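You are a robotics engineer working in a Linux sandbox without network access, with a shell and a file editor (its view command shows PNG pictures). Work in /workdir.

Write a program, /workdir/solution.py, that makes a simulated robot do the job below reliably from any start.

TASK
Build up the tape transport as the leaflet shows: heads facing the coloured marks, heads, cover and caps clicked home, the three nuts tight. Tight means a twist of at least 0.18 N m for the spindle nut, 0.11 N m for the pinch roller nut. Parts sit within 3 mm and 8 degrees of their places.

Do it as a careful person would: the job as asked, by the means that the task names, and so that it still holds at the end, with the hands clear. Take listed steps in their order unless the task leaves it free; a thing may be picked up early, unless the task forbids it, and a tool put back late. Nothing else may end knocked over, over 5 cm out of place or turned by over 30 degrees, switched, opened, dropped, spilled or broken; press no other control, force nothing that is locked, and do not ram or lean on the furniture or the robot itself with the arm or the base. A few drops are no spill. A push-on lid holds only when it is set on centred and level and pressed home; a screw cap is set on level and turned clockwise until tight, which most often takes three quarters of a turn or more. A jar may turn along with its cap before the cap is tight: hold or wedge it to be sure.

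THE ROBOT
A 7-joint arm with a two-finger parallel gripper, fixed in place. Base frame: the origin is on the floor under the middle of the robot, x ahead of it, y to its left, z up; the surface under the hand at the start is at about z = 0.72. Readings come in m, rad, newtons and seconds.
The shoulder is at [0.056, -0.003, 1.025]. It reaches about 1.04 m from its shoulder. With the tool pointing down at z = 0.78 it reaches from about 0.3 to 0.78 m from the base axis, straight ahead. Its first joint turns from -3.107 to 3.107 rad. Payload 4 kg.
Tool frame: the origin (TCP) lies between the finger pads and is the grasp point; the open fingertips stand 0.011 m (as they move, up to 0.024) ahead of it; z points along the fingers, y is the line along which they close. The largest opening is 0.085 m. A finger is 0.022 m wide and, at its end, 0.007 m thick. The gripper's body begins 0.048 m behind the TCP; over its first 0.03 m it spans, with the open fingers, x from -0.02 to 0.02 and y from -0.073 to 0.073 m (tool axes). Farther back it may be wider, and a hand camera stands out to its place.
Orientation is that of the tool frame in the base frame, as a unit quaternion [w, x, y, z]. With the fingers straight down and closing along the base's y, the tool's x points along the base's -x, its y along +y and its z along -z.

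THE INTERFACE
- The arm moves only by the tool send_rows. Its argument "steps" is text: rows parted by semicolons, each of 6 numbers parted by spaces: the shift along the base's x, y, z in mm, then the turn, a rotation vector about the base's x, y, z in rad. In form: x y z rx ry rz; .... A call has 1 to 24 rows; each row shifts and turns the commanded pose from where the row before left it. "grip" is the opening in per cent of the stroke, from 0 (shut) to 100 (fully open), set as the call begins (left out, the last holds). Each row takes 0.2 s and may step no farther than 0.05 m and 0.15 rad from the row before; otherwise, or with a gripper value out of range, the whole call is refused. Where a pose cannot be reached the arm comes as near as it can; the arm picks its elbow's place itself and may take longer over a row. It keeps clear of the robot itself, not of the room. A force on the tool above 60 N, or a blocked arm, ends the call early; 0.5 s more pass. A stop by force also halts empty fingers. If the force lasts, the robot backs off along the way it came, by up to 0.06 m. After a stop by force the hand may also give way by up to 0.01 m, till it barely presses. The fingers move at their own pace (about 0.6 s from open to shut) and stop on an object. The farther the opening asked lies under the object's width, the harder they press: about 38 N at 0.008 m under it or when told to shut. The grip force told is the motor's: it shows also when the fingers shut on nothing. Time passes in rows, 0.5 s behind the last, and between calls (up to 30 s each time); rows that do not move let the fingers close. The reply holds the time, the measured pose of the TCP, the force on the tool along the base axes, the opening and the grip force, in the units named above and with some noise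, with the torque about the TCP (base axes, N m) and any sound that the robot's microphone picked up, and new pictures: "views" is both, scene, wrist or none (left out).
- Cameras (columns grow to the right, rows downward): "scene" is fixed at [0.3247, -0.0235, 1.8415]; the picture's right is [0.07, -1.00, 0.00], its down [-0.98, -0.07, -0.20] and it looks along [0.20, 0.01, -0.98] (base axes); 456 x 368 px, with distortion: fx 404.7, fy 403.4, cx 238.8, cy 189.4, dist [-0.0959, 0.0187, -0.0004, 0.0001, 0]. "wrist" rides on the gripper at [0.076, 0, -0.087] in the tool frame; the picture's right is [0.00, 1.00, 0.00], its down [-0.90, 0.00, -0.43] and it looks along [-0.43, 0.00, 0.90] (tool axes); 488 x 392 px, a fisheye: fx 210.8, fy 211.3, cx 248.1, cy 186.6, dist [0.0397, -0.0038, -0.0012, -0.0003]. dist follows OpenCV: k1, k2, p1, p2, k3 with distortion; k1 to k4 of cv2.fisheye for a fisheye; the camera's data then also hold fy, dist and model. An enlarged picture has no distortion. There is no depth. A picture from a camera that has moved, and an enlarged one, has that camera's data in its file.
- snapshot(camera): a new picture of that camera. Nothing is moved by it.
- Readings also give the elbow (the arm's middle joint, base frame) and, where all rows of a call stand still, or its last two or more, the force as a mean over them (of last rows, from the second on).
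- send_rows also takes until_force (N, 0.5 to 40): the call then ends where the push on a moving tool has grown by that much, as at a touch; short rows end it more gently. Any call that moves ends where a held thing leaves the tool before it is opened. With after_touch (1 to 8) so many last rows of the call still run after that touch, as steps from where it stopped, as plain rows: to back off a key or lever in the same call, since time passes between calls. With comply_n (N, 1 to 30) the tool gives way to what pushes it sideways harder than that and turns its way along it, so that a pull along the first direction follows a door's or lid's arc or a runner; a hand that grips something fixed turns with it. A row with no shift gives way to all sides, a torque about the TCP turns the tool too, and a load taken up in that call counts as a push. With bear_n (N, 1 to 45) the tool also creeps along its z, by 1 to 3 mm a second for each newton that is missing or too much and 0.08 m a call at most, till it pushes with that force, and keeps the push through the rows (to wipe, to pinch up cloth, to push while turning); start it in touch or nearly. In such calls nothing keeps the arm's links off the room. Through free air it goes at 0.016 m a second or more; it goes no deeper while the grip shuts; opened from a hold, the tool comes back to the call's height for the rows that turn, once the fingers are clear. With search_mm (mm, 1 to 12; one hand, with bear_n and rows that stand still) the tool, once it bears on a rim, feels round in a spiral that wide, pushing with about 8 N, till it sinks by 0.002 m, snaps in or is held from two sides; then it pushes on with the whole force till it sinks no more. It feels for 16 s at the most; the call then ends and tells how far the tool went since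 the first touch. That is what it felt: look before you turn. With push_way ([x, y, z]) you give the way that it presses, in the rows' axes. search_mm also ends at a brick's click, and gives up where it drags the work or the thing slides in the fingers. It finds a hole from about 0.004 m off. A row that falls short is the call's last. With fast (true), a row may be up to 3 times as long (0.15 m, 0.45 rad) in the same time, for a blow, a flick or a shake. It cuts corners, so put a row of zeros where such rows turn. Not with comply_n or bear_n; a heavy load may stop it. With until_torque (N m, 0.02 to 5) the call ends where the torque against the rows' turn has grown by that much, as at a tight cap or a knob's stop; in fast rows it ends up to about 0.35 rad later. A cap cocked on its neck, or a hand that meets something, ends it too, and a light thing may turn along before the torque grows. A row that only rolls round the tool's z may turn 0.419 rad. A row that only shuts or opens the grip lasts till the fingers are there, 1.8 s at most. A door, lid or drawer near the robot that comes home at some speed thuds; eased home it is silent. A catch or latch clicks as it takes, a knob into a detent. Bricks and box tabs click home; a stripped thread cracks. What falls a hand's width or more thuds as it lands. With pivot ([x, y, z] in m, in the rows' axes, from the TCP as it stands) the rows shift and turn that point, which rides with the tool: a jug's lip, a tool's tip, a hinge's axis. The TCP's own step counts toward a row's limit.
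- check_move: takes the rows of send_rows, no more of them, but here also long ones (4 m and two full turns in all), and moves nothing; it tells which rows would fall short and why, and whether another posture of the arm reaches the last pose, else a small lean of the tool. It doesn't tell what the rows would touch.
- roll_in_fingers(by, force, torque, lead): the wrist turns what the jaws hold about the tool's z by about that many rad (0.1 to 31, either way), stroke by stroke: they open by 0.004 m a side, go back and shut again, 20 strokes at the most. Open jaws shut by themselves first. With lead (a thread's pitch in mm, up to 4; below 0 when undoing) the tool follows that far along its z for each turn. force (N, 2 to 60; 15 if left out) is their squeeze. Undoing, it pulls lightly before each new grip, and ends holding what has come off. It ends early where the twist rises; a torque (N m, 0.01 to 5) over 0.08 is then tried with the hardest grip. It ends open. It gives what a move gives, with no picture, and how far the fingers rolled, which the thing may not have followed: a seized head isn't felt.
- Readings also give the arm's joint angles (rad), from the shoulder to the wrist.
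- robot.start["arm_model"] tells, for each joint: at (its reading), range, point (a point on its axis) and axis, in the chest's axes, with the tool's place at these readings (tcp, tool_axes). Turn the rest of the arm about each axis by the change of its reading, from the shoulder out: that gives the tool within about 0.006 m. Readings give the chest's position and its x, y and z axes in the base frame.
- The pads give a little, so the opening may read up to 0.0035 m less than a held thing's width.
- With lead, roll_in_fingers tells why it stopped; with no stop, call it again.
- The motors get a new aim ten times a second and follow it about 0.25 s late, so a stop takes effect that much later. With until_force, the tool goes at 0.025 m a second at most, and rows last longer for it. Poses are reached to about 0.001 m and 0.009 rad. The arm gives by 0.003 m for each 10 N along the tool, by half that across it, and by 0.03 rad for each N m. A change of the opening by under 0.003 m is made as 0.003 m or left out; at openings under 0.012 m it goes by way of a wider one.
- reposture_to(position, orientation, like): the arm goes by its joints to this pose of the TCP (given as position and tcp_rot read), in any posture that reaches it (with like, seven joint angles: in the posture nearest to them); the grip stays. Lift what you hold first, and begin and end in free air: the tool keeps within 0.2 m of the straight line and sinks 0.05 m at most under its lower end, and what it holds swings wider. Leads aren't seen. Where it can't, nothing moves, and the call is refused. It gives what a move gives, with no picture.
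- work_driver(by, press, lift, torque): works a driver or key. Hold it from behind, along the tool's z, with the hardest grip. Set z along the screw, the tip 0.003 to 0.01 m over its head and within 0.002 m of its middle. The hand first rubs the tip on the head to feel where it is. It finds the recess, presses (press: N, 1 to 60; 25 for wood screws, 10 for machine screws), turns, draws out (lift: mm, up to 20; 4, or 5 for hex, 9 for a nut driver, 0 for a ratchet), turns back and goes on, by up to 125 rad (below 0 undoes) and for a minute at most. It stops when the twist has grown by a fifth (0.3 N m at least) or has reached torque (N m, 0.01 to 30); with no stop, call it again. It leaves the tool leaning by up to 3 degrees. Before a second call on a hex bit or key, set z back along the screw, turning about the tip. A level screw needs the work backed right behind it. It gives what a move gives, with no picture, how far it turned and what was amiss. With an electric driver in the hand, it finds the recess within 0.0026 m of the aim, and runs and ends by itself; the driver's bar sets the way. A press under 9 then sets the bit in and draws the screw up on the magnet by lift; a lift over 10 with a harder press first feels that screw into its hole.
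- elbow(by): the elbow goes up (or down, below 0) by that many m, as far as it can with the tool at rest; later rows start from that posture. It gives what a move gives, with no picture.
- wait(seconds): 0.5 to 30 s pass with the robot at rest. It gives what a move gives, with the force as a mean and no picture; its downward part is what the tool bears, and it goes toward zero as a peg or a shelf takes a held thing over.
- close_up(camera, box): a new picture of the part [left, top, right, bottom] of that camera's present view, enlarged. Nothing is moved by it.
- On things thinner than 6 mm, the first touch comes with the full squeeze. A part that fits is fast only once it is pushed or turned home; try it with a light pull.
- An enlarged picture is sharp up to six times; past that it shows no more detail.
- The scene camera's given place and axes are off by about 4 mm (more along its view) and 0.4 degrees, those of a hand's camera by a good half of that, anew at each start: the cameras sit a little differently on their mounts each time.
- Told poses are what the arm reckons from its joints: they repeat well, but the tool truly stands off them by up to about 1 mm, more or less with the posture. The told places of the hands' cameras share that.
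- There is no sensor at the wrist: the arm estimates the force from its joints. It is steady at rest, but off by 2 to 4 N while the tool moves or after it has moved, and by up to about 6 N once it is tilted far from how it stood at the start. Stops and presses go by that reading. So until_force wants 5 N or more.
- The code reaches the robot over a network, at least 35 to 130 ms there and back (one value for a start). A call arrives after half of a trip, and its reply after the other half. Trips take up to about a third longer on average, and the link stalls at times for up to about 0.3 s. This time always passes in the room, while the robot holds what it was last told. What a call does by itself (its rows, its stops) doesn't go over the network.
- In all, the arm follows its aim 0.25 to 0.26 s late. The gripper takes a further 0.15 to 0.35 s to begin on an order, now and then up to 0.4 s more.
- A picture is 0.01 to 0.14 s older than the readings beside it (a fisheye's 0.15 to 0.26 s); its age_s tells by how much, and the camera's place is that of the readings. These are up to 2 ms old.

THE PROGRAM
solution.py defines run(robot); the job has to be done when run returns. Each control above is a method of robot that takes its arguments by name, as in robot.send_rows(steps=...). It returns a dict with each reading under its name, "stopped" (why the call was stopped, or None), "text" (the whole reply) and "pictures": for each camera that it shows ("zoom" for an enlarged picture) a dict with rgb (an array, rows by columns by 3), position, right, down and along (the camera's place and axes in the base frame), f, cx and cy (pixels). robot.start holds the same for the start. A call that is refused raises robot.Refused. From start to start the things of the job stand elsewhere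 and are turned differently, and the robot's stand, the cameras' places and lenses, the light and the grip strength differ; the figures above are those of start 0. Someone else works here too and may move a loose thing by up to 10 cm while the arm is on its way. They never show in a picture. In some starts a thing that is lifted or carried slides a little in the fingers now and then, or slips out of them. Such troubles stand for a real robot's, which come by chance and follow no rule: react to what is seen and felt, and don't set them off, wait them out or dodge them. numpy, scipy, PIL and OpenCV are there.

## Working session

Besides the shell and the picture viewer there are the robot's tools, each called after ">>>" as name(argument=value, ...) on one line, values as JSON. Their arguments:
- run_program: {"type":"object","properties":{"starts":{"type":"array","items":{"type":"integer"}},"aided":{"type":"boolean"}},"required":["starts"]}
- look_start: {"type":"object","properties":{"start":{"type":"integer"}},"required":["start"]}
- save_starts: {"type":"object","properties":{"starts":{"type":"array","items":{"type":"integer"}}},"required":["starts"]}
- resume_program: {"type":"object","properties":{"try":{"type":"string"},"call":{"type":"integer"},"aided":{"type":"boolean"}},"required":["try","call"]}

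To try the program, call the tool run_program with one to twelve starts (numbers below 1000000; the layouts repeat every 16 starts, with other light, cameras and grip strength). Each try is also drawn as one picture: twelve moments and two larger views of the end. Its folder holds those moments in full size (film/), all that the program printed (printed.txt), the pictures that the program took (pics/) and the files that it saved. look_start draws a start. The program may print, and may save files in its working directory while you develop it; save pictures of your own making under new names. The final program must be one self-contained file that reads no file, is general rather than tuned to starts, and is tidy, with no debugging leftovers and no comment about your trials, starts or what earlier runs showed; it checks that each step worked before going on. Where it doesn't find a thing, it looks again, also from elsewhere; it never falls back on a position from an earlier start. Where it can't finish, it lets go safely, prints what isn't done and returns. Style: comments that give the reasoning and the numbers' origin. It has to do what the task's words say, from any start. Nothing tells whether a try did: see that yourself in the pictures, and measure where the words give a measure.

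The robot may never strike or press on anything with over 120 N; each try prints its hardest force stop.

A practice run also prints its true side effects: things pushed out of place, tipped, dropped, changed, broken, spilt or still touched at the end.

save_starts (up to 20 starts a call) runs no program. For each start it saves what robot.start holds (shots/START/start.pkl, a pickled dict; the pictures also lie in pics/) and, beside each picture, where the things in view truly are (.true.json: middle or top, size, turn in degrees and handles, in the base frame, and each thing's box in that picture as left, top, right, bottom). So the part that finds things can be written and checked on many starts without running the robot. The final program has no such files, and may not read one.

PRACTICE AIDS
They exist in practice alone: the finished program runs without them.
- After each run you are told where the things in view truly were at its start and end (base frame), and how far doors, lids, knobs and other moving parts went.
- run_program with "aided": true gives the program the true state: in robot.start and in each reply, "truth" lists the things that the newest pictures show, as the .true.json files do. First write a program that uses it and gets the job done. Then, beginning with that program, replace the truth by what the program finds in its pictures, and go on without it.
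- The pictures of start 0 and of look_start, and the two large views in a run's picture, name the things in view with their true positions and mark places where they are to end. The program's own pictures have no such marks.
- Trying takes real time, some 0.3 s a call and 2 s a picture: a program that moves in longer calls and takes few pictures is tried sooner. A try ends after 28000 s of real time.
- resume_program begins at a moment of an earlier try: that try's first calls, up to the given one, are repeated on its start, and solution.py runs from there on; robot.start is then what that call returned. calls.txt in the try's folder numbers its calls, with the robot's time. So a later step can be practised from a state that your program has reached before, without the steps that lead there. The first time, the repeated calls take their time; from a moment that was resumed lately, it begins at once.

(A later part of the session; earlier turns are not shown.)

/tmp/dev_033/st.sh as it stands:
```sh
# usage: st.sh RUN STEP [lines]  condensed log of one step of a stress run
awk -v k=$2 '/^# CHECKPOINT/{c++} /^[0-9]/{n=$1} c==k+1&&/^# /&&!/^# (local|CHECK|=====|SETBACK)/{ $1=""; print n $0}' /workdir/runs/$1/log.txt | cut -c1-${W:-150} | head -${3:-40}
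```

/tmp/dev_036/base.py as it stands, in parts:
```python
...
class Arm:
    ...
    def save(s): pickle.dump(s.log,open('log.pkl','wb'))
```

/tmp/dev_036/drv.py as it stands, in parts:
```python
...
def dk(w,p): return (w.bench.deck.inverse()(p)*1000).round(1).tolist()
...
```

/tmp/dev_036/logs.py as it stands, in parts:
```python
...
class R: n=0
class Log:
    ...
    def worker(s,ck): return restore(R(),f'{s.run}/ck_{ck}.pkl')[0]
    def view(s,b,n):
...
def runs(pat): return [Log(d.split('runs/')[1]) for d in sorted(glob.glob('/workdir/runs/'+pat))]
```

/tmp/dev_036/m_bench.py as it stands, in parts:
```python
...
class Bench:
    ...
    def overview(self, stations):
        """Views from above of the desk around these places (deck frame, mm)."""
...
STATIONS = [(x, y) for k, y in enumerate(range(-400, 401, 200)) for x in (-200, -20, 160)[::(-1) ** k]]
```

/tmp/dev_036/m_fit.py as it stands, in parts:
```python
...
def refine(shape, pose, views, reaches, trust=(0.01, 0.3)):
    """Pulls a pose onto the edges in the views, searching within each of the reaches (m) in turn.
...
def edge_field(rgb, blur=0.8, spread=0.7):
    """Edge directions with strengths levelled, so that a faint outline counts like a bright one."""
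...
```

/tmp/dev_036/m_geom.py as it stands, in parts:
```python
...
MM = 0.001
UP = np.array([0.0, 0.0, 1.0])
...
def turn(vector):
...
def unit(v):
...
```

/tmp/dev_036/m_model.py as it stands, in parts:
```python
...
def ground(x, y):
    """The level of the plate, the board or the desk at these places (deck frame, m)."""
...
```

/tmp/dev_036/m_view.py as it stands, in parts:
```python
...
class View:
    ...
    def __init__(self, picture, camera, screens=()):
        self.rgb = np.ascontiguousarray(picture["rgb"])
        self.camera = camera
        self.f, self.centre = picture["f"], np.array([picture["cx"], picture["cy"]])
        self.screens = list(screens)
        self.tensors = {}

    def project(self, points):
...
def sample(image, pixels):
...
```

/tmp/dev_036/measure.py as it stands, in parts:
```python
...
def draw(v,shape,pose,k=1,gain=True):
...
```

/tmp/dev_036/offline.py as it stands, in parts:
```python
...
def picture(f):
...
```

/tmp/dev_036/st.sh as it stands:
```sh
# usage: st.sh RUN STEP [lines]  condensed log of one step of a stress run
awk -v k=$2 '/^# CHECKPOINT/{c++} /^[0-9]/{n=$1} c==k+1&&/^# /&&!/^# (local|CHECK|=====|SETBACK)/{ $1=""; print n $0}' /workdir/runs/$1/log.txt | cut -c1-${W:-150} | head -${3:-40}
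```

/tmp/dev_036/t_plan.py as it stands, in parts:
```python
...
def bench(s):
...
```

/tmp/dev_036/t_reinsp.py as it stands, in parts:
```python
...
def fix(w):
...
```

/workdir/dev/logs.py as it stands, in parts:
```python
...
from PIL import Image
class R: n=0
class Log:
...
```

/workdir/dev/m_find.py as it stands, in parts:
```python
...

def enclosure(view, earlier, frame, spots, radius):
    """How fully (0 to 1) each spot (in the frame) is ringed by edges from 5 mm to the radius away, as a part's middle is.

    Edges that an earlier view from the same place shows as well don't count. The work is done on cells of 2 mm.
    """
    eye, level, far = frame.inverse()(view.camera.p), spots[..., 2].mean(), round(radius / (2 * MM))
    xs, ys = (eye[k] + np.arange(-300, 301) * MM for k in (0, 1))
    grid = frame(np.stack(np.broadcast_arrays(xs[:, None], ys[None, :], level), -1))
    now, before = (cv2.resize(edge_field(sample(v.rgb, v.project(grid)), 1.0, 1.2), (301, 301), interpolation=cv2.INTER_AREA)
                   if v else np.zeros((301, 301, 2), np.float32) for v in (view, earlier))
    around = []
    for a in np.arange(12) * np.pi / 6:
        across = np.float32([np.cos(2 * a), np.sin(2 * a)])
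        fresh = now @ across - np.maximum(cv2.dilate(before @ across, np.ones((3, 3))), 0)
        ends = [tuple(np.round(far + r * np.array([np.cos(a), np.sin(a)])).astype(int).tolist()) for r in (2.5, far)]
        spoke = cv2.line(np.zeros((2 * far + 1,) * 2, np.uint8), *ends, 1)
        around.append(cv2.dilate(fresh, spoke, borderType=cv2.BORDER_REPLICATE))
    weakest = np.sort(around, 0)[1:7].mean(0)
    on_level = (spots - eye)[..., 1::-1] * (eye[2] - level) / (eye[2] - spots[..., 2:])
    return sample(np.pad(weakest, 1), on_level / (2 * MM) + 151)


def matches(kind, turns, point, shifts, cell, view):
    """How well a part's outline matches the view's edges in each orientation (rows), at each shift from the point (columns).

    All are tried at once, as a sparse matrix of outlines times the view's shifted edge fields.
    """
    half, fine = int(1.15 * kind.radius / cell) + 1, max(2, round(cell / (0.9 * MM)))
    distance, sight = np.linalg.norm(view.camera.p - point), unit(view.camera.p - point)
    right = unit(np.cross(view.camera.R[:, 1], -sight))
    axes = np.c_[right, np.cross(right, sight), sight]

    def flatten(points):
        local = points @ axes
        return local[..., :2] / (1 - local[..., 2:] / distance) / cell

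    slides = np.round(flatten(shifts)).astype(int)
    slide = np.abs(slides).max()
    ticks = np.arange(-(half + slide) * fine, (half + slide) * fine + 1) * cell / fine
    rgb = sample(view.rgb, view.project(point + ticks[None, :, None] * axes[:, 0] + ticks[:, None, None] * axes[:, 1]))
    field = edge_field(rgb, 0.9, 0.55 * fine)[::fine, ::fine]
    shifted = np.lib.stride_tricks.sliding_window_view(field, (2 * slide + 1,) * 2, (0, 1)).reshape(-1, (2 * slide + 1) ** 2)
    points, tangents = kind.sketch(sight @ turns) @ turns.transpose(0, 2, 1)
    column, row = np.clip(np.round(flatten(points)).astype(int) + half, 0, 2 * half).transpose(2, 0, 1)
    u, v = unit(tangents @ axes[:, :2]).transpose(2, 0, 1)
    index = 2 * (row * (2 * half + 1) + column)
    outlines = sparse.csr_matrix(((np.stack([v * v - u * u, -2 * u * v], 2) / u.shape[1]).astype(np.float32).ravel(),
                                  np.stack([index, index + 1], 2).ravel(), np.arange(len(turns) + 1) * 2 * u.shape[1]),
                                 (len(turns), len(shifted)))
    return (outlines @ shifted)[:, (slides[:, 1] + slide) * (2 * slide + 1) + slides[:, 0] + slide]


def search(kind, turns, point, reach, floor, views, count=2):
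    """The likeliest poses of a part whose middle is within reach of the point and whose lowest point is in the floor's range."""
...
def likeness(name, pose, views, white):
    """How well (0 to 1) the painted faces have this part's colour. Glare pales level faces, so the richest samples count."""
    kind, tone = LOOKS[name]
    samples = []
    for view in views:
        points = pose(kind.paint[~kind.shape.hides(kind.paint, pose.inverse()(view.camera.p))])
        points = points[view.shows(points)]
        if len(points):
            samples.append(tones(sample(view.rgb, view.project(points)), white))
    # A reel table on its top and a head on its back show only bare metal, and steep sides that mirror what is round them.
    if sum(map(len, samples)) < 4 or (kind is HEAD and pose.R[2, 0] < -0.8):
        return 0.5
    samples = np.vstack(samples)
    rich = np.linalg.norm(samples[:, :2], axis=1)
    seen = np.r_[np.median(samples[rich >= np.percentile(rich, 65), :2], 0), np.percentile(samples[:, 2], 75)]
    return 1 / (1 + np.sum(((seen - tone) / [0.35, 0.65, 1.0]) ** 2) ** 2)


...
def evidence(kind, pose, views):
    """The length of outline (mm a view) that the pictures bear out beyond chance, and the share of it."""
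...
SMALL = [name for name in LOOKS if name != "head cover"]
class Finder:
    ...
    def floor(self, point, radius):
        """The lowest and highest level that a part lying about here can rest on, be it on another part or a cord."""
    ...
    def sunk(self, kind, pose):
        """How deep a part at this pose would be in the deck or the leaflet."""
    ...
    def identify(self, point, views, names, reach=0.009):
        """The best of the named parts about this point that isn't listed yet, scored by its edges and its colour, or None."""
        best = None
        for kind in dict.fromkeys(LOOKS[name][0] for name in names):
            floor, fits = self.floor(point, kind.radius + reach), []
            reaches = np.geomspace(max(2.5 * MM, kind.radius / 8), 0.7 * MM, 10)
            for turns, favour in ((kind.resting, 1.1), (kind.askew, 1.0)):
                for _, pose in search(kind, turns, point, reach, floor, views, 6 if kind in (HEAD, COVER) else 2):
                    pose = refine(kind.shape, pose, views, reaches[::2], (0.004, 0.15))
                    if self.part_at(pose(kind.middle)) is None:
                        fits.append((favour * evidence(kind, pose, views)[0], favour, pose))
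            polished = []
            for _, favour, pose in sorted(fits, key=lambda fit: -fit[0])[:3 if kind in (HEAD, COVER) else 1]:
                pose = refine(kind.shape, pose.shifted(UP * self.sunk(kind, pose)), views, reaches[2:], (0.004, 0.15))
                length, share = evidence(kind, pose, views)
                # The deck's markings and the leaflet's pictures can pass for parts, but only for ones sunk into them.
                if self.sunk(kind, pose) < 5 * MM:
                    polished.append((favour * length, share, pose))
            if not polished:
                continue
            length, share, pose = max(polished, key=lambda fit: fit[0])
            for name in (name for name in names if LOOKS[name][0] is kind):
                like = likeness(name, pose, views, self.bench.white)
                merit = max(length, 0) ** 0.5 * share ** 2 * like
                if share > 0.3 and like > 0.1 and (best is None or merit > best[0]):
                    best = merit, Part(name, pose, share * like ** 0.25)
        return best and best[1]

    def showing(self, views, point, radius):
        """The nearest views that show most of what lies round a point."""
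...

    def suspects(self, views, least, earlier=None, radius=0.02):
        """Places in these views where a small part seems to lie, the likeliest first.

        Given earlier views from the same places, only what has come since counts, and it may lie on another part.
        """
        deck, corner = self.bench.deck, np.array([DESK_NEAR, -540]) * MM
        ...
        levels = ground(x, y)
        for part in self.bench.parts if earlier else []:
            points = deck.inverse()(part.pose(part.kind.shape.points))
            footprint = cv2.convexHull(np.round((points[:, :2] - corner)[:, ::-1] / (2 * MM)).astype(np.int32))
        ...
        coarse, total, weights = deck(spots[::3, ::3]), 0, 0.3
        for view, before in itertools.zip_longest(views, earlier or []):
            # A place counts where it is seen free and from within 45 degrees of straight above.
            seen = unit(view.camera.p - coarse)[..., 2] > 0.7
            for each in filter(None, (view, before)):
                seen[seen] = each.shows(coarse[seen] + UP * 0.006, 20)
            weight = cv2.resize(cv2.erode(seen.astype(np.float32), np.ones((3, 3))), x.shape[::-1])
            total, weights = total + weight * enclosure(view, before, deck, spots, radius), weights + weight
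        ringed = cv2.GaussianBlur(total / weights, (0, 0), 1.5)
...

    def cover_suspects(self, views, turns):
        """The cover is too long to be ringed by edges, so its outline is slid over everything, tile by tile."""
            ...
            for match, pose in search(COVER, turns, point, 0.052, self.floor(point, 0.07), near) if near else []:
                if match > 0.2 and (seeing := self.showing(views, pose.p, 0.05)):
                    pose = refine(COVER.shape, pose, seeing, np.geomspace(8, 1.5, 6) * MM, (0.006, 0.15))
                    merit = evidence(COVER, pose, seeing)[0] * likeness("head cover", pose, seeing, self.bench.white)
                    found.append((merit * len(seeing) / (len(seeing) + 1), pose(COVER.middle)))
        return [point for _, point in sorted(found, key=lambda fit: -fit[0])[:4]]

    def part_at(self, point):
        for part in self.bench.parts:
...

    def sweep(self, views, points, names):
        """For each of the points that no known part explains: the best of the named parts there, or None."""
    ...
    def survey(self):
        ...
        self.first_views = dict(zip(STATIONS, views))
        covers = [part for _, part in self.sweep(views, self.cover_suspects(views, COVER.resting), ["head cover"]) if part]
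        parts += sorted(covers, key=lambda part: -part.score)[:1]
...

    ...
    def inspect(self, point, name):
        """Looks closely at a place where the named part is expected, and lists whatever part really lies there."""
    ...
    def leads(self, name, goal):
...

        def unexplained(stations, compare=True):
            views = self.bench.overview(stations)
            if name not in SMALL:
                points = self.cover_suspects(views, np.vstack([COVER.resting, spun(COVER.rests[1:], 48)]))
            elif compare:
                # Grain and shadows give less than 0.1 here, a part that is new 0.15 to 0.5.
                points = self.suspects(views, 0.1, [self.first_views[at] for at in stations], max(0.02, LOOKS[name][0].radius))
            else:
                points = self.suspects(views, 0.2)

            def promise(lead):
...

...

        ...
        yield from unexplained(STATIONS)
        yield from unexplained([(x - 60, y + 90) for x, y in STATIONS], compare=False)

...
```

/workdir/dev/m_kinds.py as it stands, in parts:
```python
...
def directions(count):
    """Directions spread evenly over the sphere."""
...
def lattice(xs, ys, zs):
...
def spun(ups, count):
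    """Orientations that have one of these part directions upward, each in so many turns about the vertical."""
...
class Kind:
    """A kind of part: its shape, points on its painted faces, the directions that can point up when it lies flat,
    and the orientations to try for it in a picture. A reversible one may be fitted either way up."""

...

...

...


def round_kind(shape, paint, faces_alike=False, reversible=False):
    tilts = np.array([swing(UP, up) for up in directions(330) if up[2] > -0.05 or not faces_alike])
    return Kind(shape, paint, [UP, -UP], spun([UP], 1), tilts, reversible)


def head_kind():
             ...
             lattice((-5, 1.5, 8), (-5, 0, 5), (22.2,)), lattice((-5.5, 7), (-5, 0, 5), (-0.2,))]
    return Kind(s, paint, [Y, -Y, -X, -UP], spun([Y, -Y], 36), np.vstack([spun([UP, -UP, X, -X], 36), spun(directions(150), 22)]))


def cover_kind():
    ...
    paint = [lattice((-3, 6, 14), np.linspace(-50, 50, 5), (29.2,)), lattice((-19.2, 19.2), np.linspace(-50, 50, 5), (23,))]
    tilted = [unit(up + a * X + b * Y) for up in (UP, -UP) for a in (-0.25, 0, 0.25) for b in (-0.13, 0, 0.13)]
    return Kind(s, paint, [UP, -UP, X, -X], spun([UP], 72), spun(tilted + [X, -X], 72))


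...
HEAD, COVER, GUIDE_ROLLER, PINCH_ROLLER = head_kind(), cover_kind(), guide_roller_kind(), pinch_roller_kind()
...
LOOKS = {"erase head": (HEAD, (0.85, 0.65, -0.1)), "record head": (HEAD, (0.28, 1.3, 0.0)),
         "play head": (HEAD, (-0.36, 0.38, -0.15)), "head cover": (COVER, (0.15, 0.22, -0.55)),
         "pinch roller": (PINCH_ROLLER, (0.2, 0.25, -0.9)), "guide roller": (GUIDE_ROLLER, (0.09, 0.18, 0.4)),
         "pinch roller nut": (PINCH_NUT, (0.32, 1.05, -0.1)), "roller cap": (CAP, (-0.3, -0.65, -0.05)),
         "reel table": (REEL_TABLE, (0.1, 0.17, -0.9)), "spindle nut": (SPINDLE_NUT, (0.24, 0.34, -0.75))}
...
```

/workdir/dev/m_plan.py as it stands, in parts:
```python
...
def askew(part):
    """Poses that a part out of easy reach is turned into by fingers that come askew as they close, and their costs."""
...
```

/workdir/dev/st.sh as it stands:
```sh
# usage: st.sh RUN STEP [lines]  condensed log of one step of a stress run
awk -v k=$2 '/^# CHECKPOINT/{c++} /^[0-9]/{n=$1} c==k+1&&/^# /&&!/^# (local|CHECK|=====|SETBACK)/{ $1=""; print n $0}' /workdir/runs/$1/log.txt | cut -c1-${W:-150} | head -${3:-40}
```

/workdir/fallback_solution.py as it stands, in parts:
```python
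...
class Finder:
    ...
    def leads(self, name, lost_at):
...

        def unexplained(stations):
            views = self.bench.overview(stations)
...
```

```bash
cd /workdir/dev; W=170 sh st.sh 036_start24 3 40; cat > t_l15.py <<'E'
from logs import *
L=Log('036_start24'); I=[I for I in L.inspects if I['n']==333][0]
w=L.worker(I['ck']); b=w.bench; b.parts=[p for p in b.parts if p.name!='head cover']
V=[L.view(b,n) for n in I['ups']]; b.close_views=lambda p,r:V
p=w.finder.inspect(b.deck(I['at']),'head cover')
Image.fromarray(np.hstack([cv2.resize(draw(v,COVER.shape,p.pose)[...,::-1],(600,600)) for v in V])).save('/workdir/v/a.png')
E
python t_l15.py; grep -n "def edge_field" -A14 m_*.py
```

```text
286 inspect head cover [135.2, 339.2, -24.7] -> ('head cover', 0.65) true-est [1.0, 0.2, -1.6] yaw -78.0 tilt 0 z [0.732, 0.761]
286 plan w38 sp12 final=True cost 4.0 lean 20/20 [0.0, -38.1, 40.4]
288 sighted head cover 0.72 [0.0, 0.0, 0.0] true-est [0.8, 0.2, -0.7] yaw -78.0 tilt 0 z [0.732, 0.761]
293 DROP head cover [-11.7, 95.5, 61.5]
295 PRINT dropped; trying again
296 RECOVERED [-56.3, -7.1, 70.0]
310 inspect head cover [7.4, 62.7, 25.5] -> ('head cover', 0.58) true-est [0.2, 10.6, -6.8] yaw -87.0 tilt 90 z [0.772, 0.81]
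310 plan w29 sp12 final=False cost 19.6 lean 10/90 [-33.5, 54.4, 14.5]
314 sighted head cover 0.74 [-0.3, -0.2, 0.2] true-est [0.3, 0.3, 0.5] yaw -87.0 tilt 90 z [0.772, 0.81]
322 held 0.6 tool [0.5, -0.2, 0.2] [-0. -0. -0.01] world [0.5, 0.2, -0.3] true-est [0.5, 0.6, 0.2] yaw -134.0 tilt 35 z [0.813, 0.86]
333 inspect head cover [18.0, 0.0, 22.8] -> ('head cover', 0.77) true-est [-5.3, 7.3, -3.1] yaw -134.0 tilt 18 z [0.772, 0.811]
333 plan w38 sp12 final=True cost 0.6 lean 18/5 [0.0, 1.6, 41.4]
335 sighted head cover 0.72 [0.0, -0.0, -0.0] true-est [0.8, 0.3, -0.2] yaw -134.0 tilt 18 z [0.772, 0.811]
341 held 0.7 tool [1.4, -0.8, 0.7] [-0.01 -0. 0. ] world [-0.8, 1.3, -0.9] true-est [0.8, 0.6, -0.0] yaw -90.0 tilt 1 z [0.811, 0.841]
346 bear 15 [-0.2, 0.4, 1.2] -> [0.1, 0.4, 0.7] [-5. 0. 13.]
347 bear 23 [0.1, 0.4, 0.7] -> [-0.3, 0.8, -0.6] [-7. 0. 22.] heard: snap
348 bear 6 [-0.3, 0.8, -0.6] -> [-0.3, 0.8, -0.6] [-3. 1. 7.]
348 insert True [-0.3, 0.8, -0.6]
351 sighted head cover 0.78 [-0.1, -0.2, 0.1] true-est [0.7, 0.2, 0.2] yaw -90.0 tilt 0 z [0.78, 0.809]
351 STEP ok 3 head cover 71
m_fit.py:51:def edge_field(rgb, blur=0.8, spread=0.7):
m_fit.py-52-    """Edge directions with strengths levelled, so that a faint outline counts like a bright one."""
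m_fit.py-53-    tensor = edge_tensor(rgb, blur)
m_fit.py-54-    return cv2.GaussianBlur(tensor / (np.linalg.norm(tensor, axis=2, keepdims=True) + 0.06 ** 2), (0, 0), spread)
m_fit.py-55-
m_fit.py-56-
m_fit.py-57-def stencil(cells, normal, size):
m_fit.py-58-    """Edge points (in cells, as column and row) drawn as a field like edge_field's."""
m_fit.py-59-    field = np.zeros((size, size, 2), np.float32)
m_fit.py-60-    column, row = np.clip(np.round(cells).astype(int), 0, size - 1).T
m_fit.py-61-    np.add.at(field, (row, column), np.c_[normal[:, 0] ** 2 - normal[:, 1] ** 2, 2 * normal[:, 0] * normal[:, 1]])
m_fit.py-62-    return field
m_fit.py-63-
m_fit.py-64-
m_fit.py-65-def spot_deck(view, level):
```

View /workdir/v/a.png

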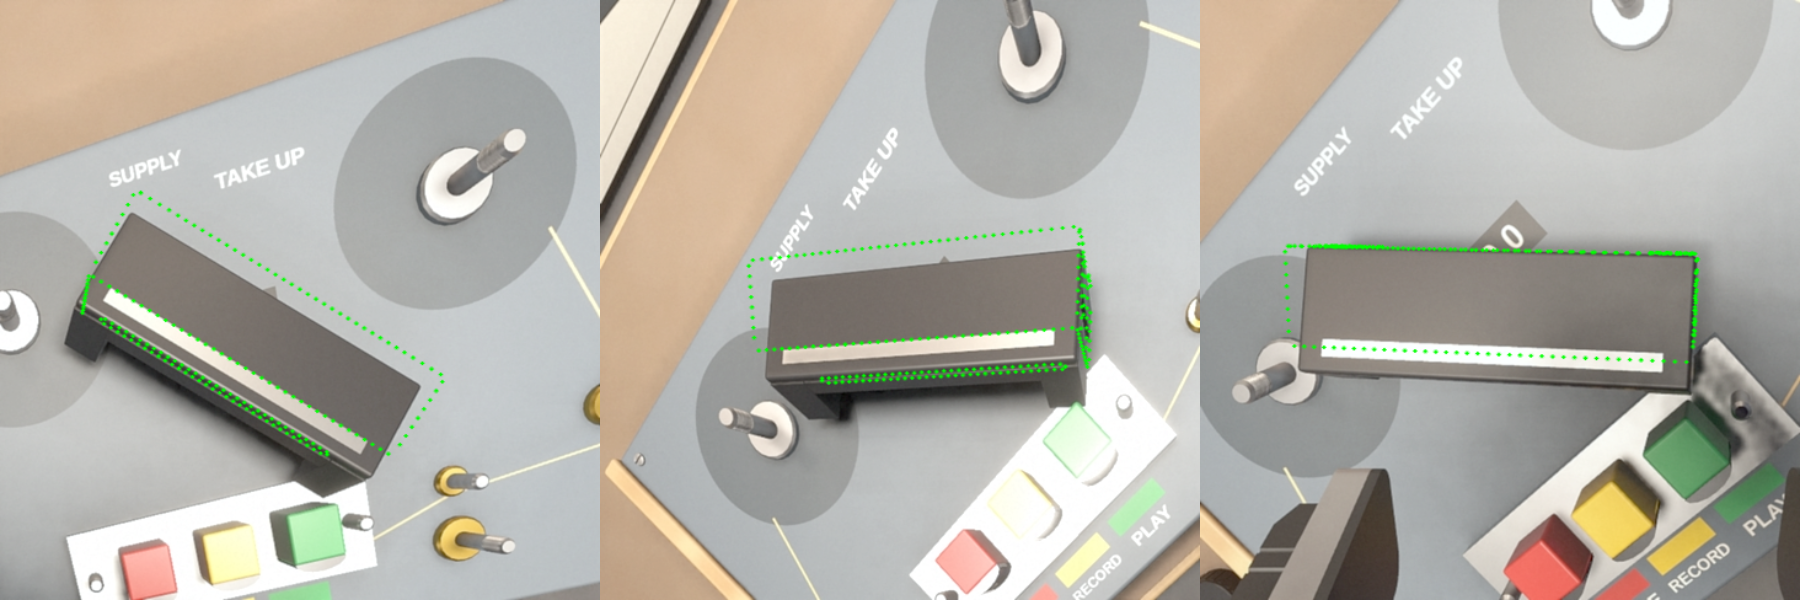

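```bash
cd /workdir/dev; python - <<'E'
s=open('m_view.py').read()
s=s.replace('''        self.screens = list(screens)
''','''        self.screens = list(screens)
        self.earlier = None      # a view from the same place to compare with, where only what is new matters
''')
open('m_view.py','w').write(s)

s=open('m_kinds.py').read()
s=s.replace('''    and the orientations to try for it in a picture. A reversible one may be fitted either way up."""''','''    and the orientations to try for it in a picture: the usual ones, and groups of others. A reversible one may be fitted
    either way up."""''')
s=s.replace("spun([UP], 1), tilts, reversible)","spun([UP], 1), [tilts], reversible)")
s=s.replace('''    return Kind(s, paint, [Y, -Y, -X, -UP], spun([Y, -Y], 36), np.vstack([spun([UP, -UP, X, -X], 36), spun(directions(150), 22)]))''',
'''    askew = np.vstack([spun([UP, -UP, X, -X], 36), spun(directions(150), 22)])
    return Kind(s, paint, [Y, -Y, -X, -UP], spun([Y, -Y], 36), [askew])''')
s=s.replace('''    tilted = [unit(up + a * X + b * Y) for up in (UP, -UP) for a in (-0.25, 0, 0.25) for b in (-0.13, 0, 0.13)]
    return Kind(s, paint, [UP, -UP, X, -X], spun([UP], 72), spun(tilted + [X, -X], 72))
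''','''    # Leaning on the deck's edge, 40 mm high, its length slopes by up to 0.4 rad; it can roll to any angle about that.
    rests, leans = [UP, -UP, X, -X], lattice((-0.4, -0.2, 0, 0.2, 0.4), (-0.5, -0.25, 0, 0.25, 0.5), 0)
    return Kind(s, paint, rests, spun([UP], 72), [spun([turn(b * Y) @ unit(up + a * Y) for a, b, _ in leans], 60) for up in rests])
''')
open('m_kinds.py','w').write(s)

s=open('m_find.py').read()
s=s.replace('''def enclosure(view, earlier, frame, spots, radius):''','''def enclosure(view, frame, spots, radius):''')
s=s.replace('''    Edges that an earlier view from the same place shows as well don't count.''','''    Edges that the earlier view shows as well don't count.''')
s=s.replace("for v in (view, earlier))","for v in (view, view.earlier))")
s=s.replace('''    rgb = sample(view.rgb, view.project(point + ticks[None, :, None] * axes[:, 0] + ticks[:, None, None] * axes[:, 1]))
    field = edge_field(rgb, 0.9, 0.55 * fine)[::fine, ::fine]
''','''    grid = point + ticks[None, :, None] * axes[:, 0] + ticks[:, None, None] * axes[:, 1]
    field = sum(sign * edge_field(sample(v.rgb, v.project(grid)), 0.9, 0.55 * fine)[::fine, ::fine]
                for sign, v in ((1, view), (-1, view.earlier)) if v)
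''')
s=s.replace('''            for turns, favour in ((kind.resting, 1.1), (kind.askew, 1.0)):
''','''            for turns in [kind.resting] + kind.askew:
                favour = 1.1 if turns is kind.resting else 1.0
''')
s=s.replace('''    def suspects(self, views, least, earlier=None, radius=0.02):''','''    def suspects(self, views, least, radius=0.02):''')
s=s.replace('''        Given earlier views from the same places, only what has come since counts, and it may lie on another part.
''','''        Where they are compared with earlier ones, only what has come since counts, and it may lie on another part.
''')
s=s.replace("self.bench.parts if earlier else []","self.bench.parts if views[0].earlier else []")
s=s.replace("        for view, before in itertools.zip_longest(views, earlier or []):","        for view in views:")
s=s.replace("filter(None, (view, before))","filter(None, (view, view.earlier))").replace("enclosure(view, before, deck, spots, radius)","enclosure(view, deck, spots, radius)")
s=s.replace('''                if match > 0.2 and (seeing := self.showing(views, pose.p, 0.05)):
                    pose = refine(COVER.shape, pose, seeing, np.geomspace(8, 1.5, 6) * MM, (0.006, 0.15))
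                    merit = evidence(COVER, pose, seeing)[0] * likeness("head cover", pose, seeing, self.bench.white)
''','''                if match > 0.12 and (seeing := self.showing(views, pose.p, 0.05)):
                    pose = refine(COVER.shape, pose, seeing, np.geomspace(8, 1.5, 6) * MM, (0.006, 0.15))
                    merit = evidence(COVER, pose, seeing)[0]
                    if seeing[0].earlier:
                        merit -= evidence(COVER, pose, [view.earlier for view in seeing])[0]
                    merit *= likeness("head cover", pose, seeing, self.bench.white)
''')
s=s.replace('''            views = self.bench.overview(stations)
            if name not in SMALL:
                points = self.cover_suspects(views, np.vstack([COVER.resting, spun(COVER.rests[1:], 48)]))
            elif compare:
                # Grain and shadows give less than 0.1 here, a part that is new 0.15 to 0.5.
                points = self.suspects(views, 0.1, [self.first_views[at] for at in stations], max(0.02, LOOKS[name][0].radius))
            else:
                points = self.suspects(views, 0.2)
''','''            views = self.bench.overview(stations)
            for view, at in zip(views, stations):
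                view.earlier = self.first_views.get(at)
            if name not in SMALL:
                points = self.cover_suspects(views, np.vstack([COVER.resting, spun(COVER.rests[1:], 48)]))
            else:
                # Compared with the survey's views, grain and shadows give less than 0.1, a part that is new 0.15 to 0.5.
                points = self.suspects(views, 0.1 if views[0].earlier else 0.2, max(0.02, LOOKS[name][0].radius))
''')
s=s.replace("def unexplained(stations, compare=True):","def unexplained(stations):")
s=s.replace('''        yield from unexplained([(x - 60, y + 90) for x, y in STATIONS], compare=False)''','''        # From other places there is nothing to compare with, which finds a part that has hardly moved.
        yield from unexplained([(x - 60, y + 90) for x, y in STATIONS])''')
open('m_find.py','w').write(s)
E
sed -i 's/^class R: n=0/class R: n=0\nView.earlier=None/' logs.py
cat > t_l8.py <<'E'
from logs import *
from t_reinsp import fix
for L in runs('03[56]_start*'):
  for O in L.over[1:]:
    if O['k']!=3 or len(O['ups']) not in (4,15): continue
    w=L.worker(O['ck']); fix(w); b=w.bench; f=w.finder
    first=[L.view(b,n) for n in L.over[0]['ups'][:15]]; now=[L.view(b,n) for n in O['ups'][:15]]
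    first=[min(first,key=lambda u:np.linalg.norm(u.camera.p-v.camera.p)) for v in now]
    if max(np.linalg.norm(a.camera.p-c.camera.p) for a,c in zip(first,now))>.045: continue
    for v,u in zip(now,first): v.screens+=[(p.kind.shape,p.pose) for p in b.parts if p.fitted]; v.earlier=u
    b.parts=[p for p in b.parts if p.name!='head cover']
    I=[I for I in L.inspects if I['n']>O['ups'][-1]][0]; T=b.deck(I['at'])+I['truth']['off']; t0=time.process_time()
    pts=f.cover_suspects(now,np.vstack([COVER.resting, spun(COVER.rests[1:], 48)])); t1=time.process_time()
    print(L.run,len(now),I['truth']['tilt'],np.round(dk(w,T)),[(round(np.linalg.norm((p-T)[:2])*1000),q and round(float(q.score),2)) for p,q in f.sweep(now,pts,['head cover'])],round(t1-t0),round(time.process_time()-t1),flush=True)
E
(OMP_NUM_THREADS=1 python t_cov3.py > /tmp/cov_new.txt 2>&1 &); OMP_NUM_THREADS=1 timeout 560 python t_l8.py;  cat /tmp/cov_new.txt
```

```text
035_start10 15 0.0 [31. 12. 13.] [(1, 0.62), (9, 0.53), (33, 0.59), (69, None)] 8 6
036_start12 4 11.0 [210. 287. -29.] [(2, 0.79), (37, 0.51), (268, 0.46), (266, 0.35)] 2 7
036_start14 4 1.0 [ 19. 112.  16.] [(8, 0.66), (48, 0.33), (55, 0.38), (4, 0.66)] 3 9
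036_start17 4 0.0 [156. 316. -26.] [(254, 0.32), (136, None), (243, 0.69), (142, None)] 3 7
036_start24 4 90.0 [ 8. 73. 19.] [(59, 0.3), (204, 0.47), (242, 0.32), (400, 0.69)] 4 6
036_start26 4 0.0 [17. -1. 14.] [(1, 0.7), (4, 0.7), (284, 0.59), (275, 0.31)] 4 10
036_start27 4 9.0 [ 90. 202. -18.] [(1, 0.62), (4, 0.62), (225, 0.61), (230, 0.61)] 5 12
036_start36 4 172.0 [ 33. 218. -18.] [(163, 0.47), (1, 0.46), (162, 0.55), (16, 0.44)] 4 10
036_start36 15 172.0 [ 33. 218. -18.] [(18, 0.4), (28, 0.44), (17, 0.44), (30, 0.44)] 9 16
036_start36 15 172.0 [ 33. 218. -18.] [(14, 0.47), (17, 0.39), (2, 0.37), (25, 0.39)] 9 13
```

```bash
cd /workdir/dev; cat /tmp/cov_new.txt; cat > t_l15.py <<'E'
from logs import *
ims=[]
for run in ('036_start24','036_start17'):
    L=Log(run); O=[O for O in L.over[1:] if O['k']==3][0]
    w=L.worker(O['ck']); b=w.bench; f=w.finder
    first=[L.view(b,n) for n in L.over[0]['ups'][:15]]; now=[L.view(b,n) for n in O['ups'][:15]]
    first=[min(first,key=lambda u:np.linalg.norm(u.camera.p-v.camera.p)) for v in now]
    for v,u in zip(now,first): v.screens+=[(p.kind.shape,p.pose) for p in b.parts if p.fitted]; v.earlier=u
    b.parts=[p for p in b.parts if p.name!='head cover']
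    pts=f.cover_suspects(now,np.vstack([COVER.resting, spun(COVER.rests[1:], 48)]))
    row=[]
    for p,q in f.sweep(now,pts,['head cover']):
        v=f.showing(now,p,.02)[0]; print(run,dk(w,p),q and (dk(w,q.middle),q.pose.R[2].round(2),round(q.score,2),len(f.showing(now,p,.02)),np.round(evidence(COVER,q.pose,f.showing(now,p,.02)),2)))
        row.append(cv2.resize(draw(v,COVER.shape,q.pose)[...,::-1] if q else v.rgb,(450,450)))
    ims.append(np.hstack(row))
    if run=='036_start24':
        ims.append(np.hstack([cv2.resize(v.rgb,(450,450)) for v in now])); T=b.deck(np.array([8,73,19])*MM)
        print([len(f.showing(now,b.deck(np.array([x,y,.015])),.05)) for x,y in ((0,.1),(0,0))],len(f.showing(now,T,.05)),[dk(w,v.camera.p) for v in now])
Image.fromarray(np.vstack(ims)).save('/workdir/v/a.png')
E
OMP_NUM_THREADS=1 python t_l15.py
```

```text
036_start24 [-47.6, 53.1, 43.8] ([-52.3, 62.5, 38.6], array([ 0.95, -0.23,  0.22]), np.float64(0.3), 1, array([64.03,  0.38]))
036_start24 [-129.1, 225.2, 2.5] ([-119.3, 247.0, 23.0], array([ 0.97, -0.01,  0.23]), np.float64(0.47), 2, array([129.05,   0.48]))
036_start24 [-104.7, 287.1, -43.1] ([-115.7, 274.7, -5.5], array([-0.95, -0.05,  0.3 ]), np.float64(0.32), 2, array([57.1 ,  0.33]))
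036_start24 [-350.3, 251.5, -49.2] ([-361.3, 266.2, -12.7], array([-0.7 , -0.51,  0.5 ]), np.float64(0.69), 1, array([183.42,   0.71]))
[2, 1] 1 [[-39.1, -195.7, 285.1], [-222.0, 4.3, 285.4], [-40.4, 4.2, 283.9], [-42.3, 203.7, 284.5]]
036_start17 [-98.2, 320.1, -45.0] ([-107.4, 321.6, -36.7], array([-0.97, -0.03,  0.26]), np.float64(0.32), 3, array([57.  ,  0.33]))
036_start17 [230.0, 429.7, -21.9] None
036_start17 [91.1, 80.9, 7.1] ([93.4, 93.9, 26.6], array([ 0.98, -0.17,  0.12]), np.float64(0.69), 1, array([321.25,   0.77]))
036_start17 [155.0, 173.6, 23.4] None
```

View /workdir/v/a.png

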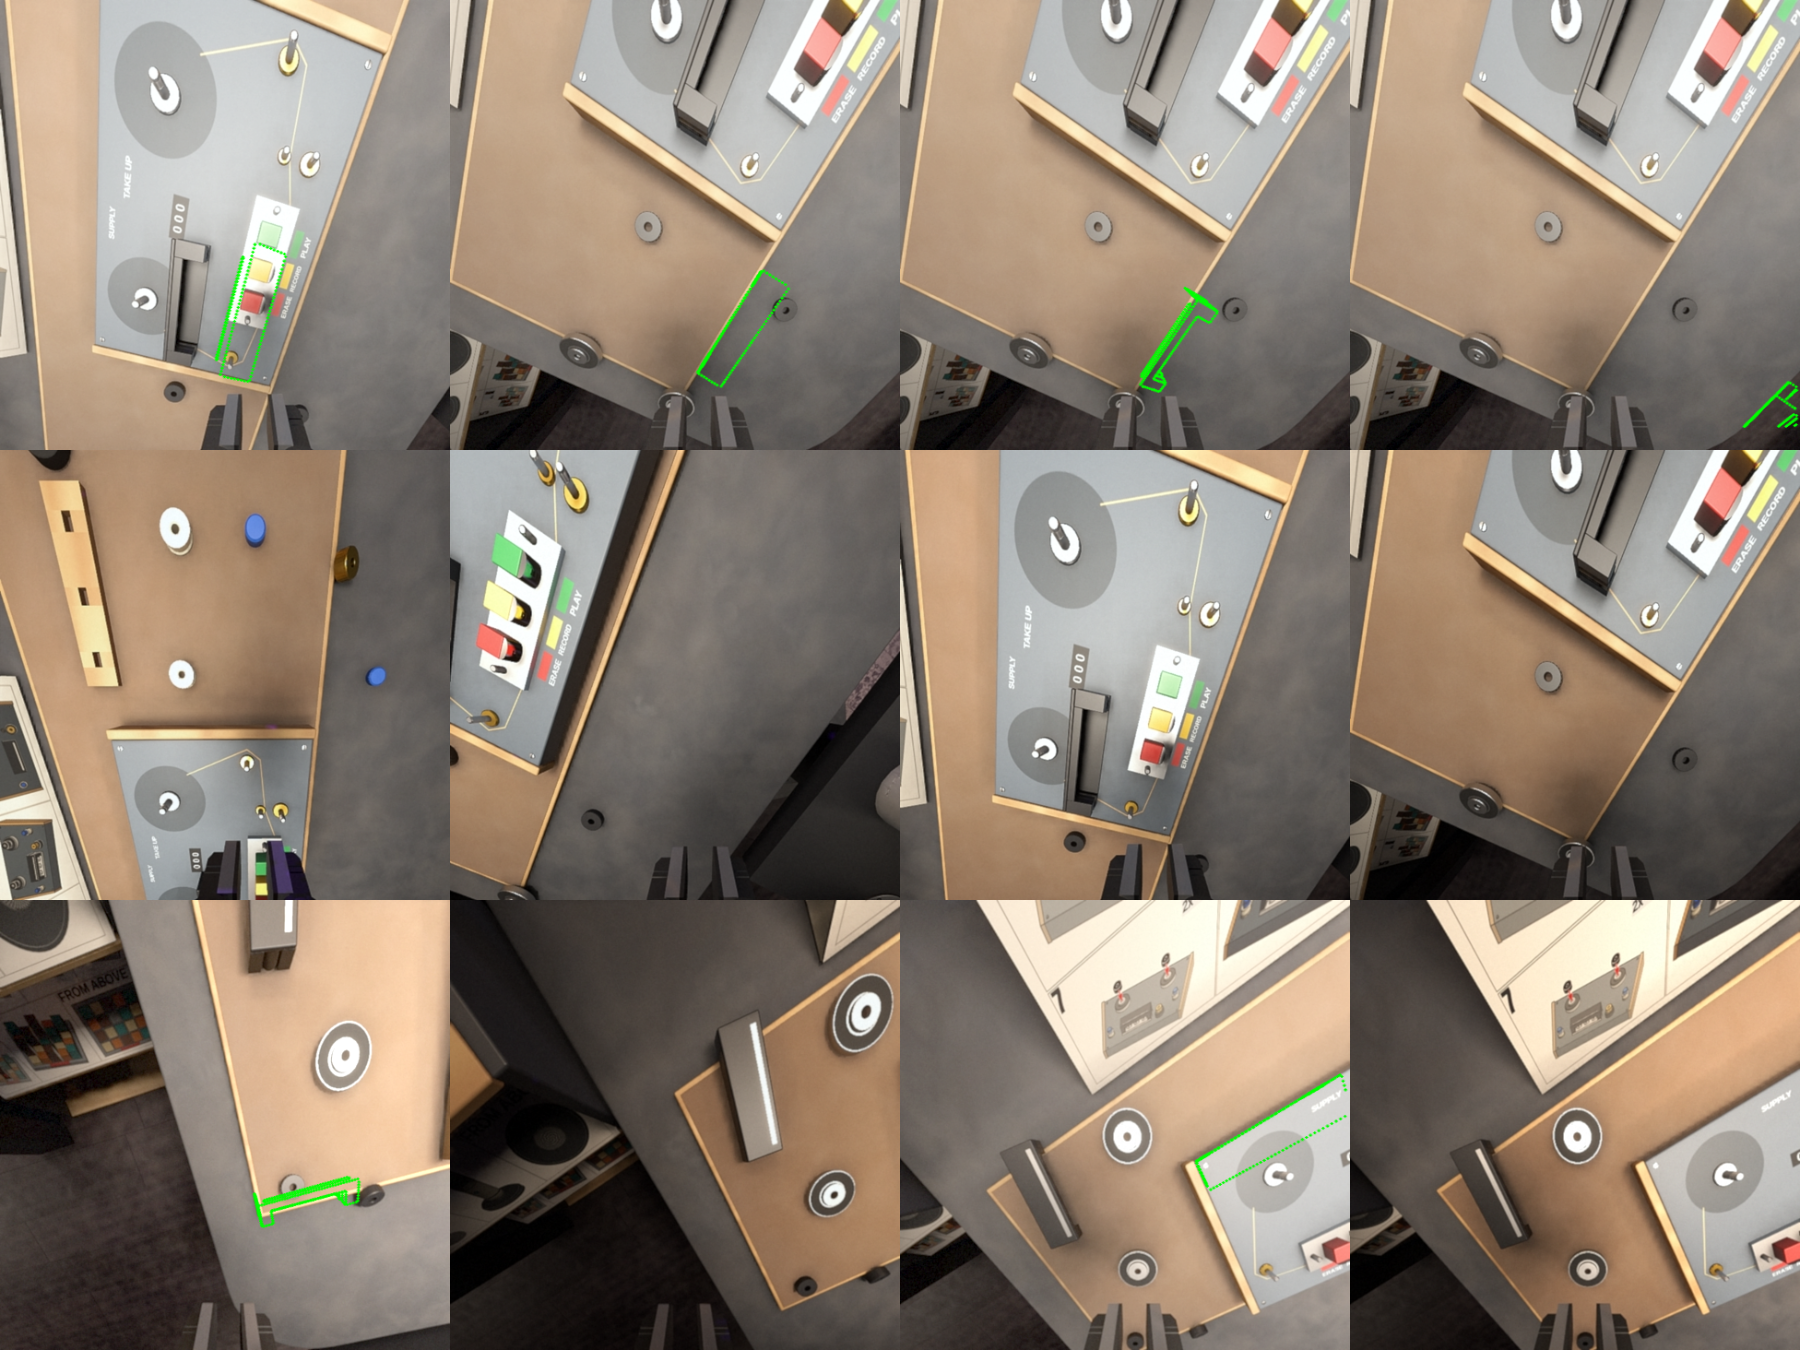

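```bash
cd /workdir/dev; python - <<'E'
s=open('m_find.py').read()
old=s[s.index('    def cover_suspects'):s.index('    def part_at')]
new='''    def cover_suspects(self, views, ups):
        """The cover is too long to be ringed by edges, so its outline is slid over everything, tile by tile."""
        found = []
        for (x, y, _), up in itertools.product(lattice(np.arange(-300, 301, 100), np.arange(-400, 401, 100), 0) * MM, ups):
            point = self.bench.deck(np.array([x, y, ground(x, y) + 0.015]))
            near = self.showing(views, point, 0.05)
            for match, pose in search(COVER, spun([up], 72), point, 0.052, self.floor(point, 0.07), near) if near else []:
                if match > 0.15 and (seeing := self.showing(views, pose.p, 0.05)):
                    pose = refine(COVER.shape, pose, seeing, np.geomspace(8, 1.5, 6) * MM, (0.006, 0.15))
                    merit = evidence(COVER, pose, seeing)[0]
                    if seeing[0].earlier:
                        merit -= max(0, evidence(COVER, pose, [view.earlier for view in seeing])[0])
                    merit *= likeness("head cover", pose, seeing, self.bench.white)
                    found.append((merit * len(seeing) / (len(seeing) + 1), pose(COVER.middle)))
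        return [point for _, point in sorted(found, key=lambda fit: -fit[0])[:4]]

'''
s=s.replace(old,new).replace("self.cover_suspects(views, COVER.resting)","self.cover_suspects(views, [UP])").replace("self.cover_suspects(views, np.vstack([COVER.resting, spun(COVER.rests[1:], 48)]))","self.cover_suspects(views, COVER.rests)")
open('m_find.py','w').write(s)
E
sed -i 's/np.vstack(\[COVER.resting, spun(COVER.rests\[1:\], 48)\])/COVER.rests/' t_l8.py; OMP_NUM_THREADS=1 timeout 560 python t_l8.py;  cat /tmp/cov_new.txt
```

```text
035_start10 15 0.0 [31. 12. 13.] [(4, 0.61), (8, 0.57), (2, 0.58), (42, None)] 23 3
036_start12 4 11.0 [210. 287. -29.] [(484, 0.39), (2, 0.79), (47, 0.25), (13, 0.79)] 6 8
036_start14 4 1.0 [ 19. 112.  16.] [(1, 0.51), (4, 0.66), (8, 0.66), (1, 0.51)] 8 9
036_start17 4 0.0 [156. 316. -26.] [(341, 0.47), (429, None), (315, None), (423, None)] 9 1
036_start24 4 90.0 [ 8. 73. 19.] [(15, 0.61), (27, 0.59), (18, 0.72), (400, 0.69)] 12 4
036_start26 4 0.0 [17. -1. 14.] [(1, 0.7), (303, 0.48), (261, 0.43), (275, 0.31)] 14 11
036_start27 4 9.0 [ 90. 202. -18.] [(1, 0.62), (211, 0.66), (232, 0.47), (227, 0.53)] 13 10
036_start36 4 172.0 [ 33. 218. -18.] [(164, 0.62), (161, 0.52), (161, 0.63), (171, 0.38)] 10 6
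036_start36 15 172.0 [ 33. 218. -18.] [(3, 0.41), (2, 0.43), (6, 0.36), (18, 0.4)] 22 13
036_start36 15 172.0 [ 33. 218. -18.] [(5, 0.37), (17, 0.45), (2, 0.37), (2, 0.45)] 22 12
/workdir/dev/m_kinds.py
none 036_start24 333 18.0
39 insp mean [ 0.17  0.21 -1.18 -0.01  0.23  0.66  2.18] sd [0.85 0.74 0.68 0.33 0.37 0.08 4.42] min score 0.48
[[ 0.23  0.33  0.45  0.    0.    0.57 90.  ]]
27 held mean [-0.36  0.12  0.63  0.71  0.55] sd [0.92 0.62 1.04 0.06 0.79] min 0.58
```

```bash
cd /workdir/dev; cat > t_l15.py <<'E'
from logs import *
L=Log('036_start24'); I=[I for I in L.inspects if I['n']==333][0]
w=L.worker(I['ck']); b=w.bench; f=w.finder; b.parts=[p for p in b.parts if p.name!='head cover']
V=[L.view(b,n) for n in I['ups']]; T=b.deck(I['at']); kind=COVER
print(dk(w,T+I['truth']['off']),f.floor(T,.09))
reaches = np.geomspace(max(2.5 * MM, kind.radius / 8), 0.7 * MM, 10)
for turns in [kind.resting]+kind.askew[:2]:
    for m,pose in search(kind,turns,T,.03,f.floor(T,.09),V,6):
        q=refine(kind.shape, pose, V, reaches[::2], (0.004, 0.15))
        print(len(turns),round(m,2),dk(w,pose(kind.middle)),pose.R[2].round(2),pose.R[:2,1].round(2),'->',dk(w,q(kind.middle)),q.R[2].round(2),np.round(evidence(kind,q,V),2),round(f.sunk(kind,q)*1000,1))
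E
OMP_NUM_THREADS=1 python t_l15.py
```

```text
[12.7, 7.3, 19.7] (np.float64(0.7313315630269384), np.float64(0.7843315630269384))
72 0.52 [13.5, 4.4, 13.6] [0. 0. 1.] [0.71 0.71] -> [12.0, 7.1, 11.7] [-0.16 -0.01  0.99] [97.01  0.43] 6.3
72 0.44 [18.0, -0.0, 13.6] [0. 0. 1.] [-0.71 -0.71] -> [16.3, 2.8, 13.8] [ 0.12 -0.    0.99] [28.82  0.3 ] 3.1
72 0.18 [-13.2, 13.3, 13.6] [0. 0. 1.] [-0.26 -0.97] -> [-12.9, 15.9, 17.5] [-0.08 -0.17  0.98] [-1.2986e+02  2.0000e-02] 8.0
72 0.17 [22.4, 4.5, -19.8] [0. 0. 1.] [0.26 0.97] -> [22.4, 4.5, -19.8] [0. 0. 1.] [0. 0.] 19.7
72 0.15 [9.1, -4.5, 0.2] [0. 0. 1.] [0.97 0.26] -> [9.7, -2.5, -1.8] [-0.12 -0.13  0.98] [-1.1261e+02  3.0000e-02] 19.9
72 0.14 [9.1, 17.8, -6.5] [0. 0. 1.] [-0.97 -0.26] -> [9.7, 16.1, -5.5] [-0.07  0.03  1.  ] [-1.0693e+02  2.0000e-02] 20.0
1500 0.55 [13.5, 8.9, 6.9] [-0.25  0.    0.97] [0.67 0.74] -> [12.7, 7.7, 10.9] [-0.17  0.01  0.99] [93.5   0.42] 7.3
1500 0.5 [13.5, 4.4, 13.6] [0.24 0.2  0.95] [0.71 0.67] -> [14.8, 7.9, 9.2] [-0.01  0.15  0.99] [32.19  0.3 ] 13.9
1500 0.48 [9.1, -0.0, 13.6] [ 0.23 -0.37  0.9 ] [0.65 0.66] -> [9.9, 3.3, 10.7] [ 0.02 -0.24  0.97] [-44.07   0.18] 17.6
1500 0.47 [0.1, 26.7, 6.9] [-0.47 -0.2   0.86] [-0.69 -0.69] -> [-0.7, 24.8, 6.7] [-0.49 -0.14  0.86] [-17.71   0.22] 19.9
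1500 0.42 [18.0, -0.0, 13.6] [0.25 0.   0.97] [-0.74 -0.67] -> [17.5, 1.1, 14.9] [0.28 0.01 0.96] [-46.97   0.17] 5.1
1500 0.41 [-4.3, 22.2, 6.9] [-0.45  0.37  0.81] [-0.69 -0.63] -> [-2.4, 22.5, 6.5] [-0.47  0.32  0.82] [-30.86   0.2 ] 19.9
1500 0.35 [13.5, 4.4, 13.6] [ 0.   -0.37 -0.93] [-0.69 -0.62] -> [14.7, 4.8, 13.3] [-0.02 -0.38 -0.93] [-103.69    0.12] 19.9
1500 0.34 [13.5, 13.4, -13.1] [ 0.    0.2  -0.98] [0.66 0.73] -> [12.4, 9.8, -4.0] [ 0.08 -0.   -1.  ] [-75.51   0.12] 19.7
1500 0.32 [18.0, 13.4, 20.3] [ 0.23  0.37 -0.9 ] [-0.69 -0.62] -> [16.2, 11.4, 21.8] [ 0.21  0.31 -0.93] [-118.93    0.12] 13.1
1500 0.31 [18.0, 4.5, 27.0] [ 0.   -0.37 -0.93] [0.69 0.62] -> [17.6, 5.0, 27.6] [ 0.01 -0.29 -0.96] [-119.05    0.13] 3.2
1500 0.29 [13.5, 4.4, 13.6] [-0.24  0.2  -0.95] [-0.71 -0.68] -> [13.1, 5.8, 13.2] [-0.25  0.1  -0.96] [-19.44   0.23] 10.7
1500 0.29 [18.0, -0.0, 13.6] [-0.47  0.2  -0.86] [0.66 0.72] -> [17.7, 2.6, 12.8] [-0.31  0.1  -0.94] [-43.14   0.2 ] 12.4
```

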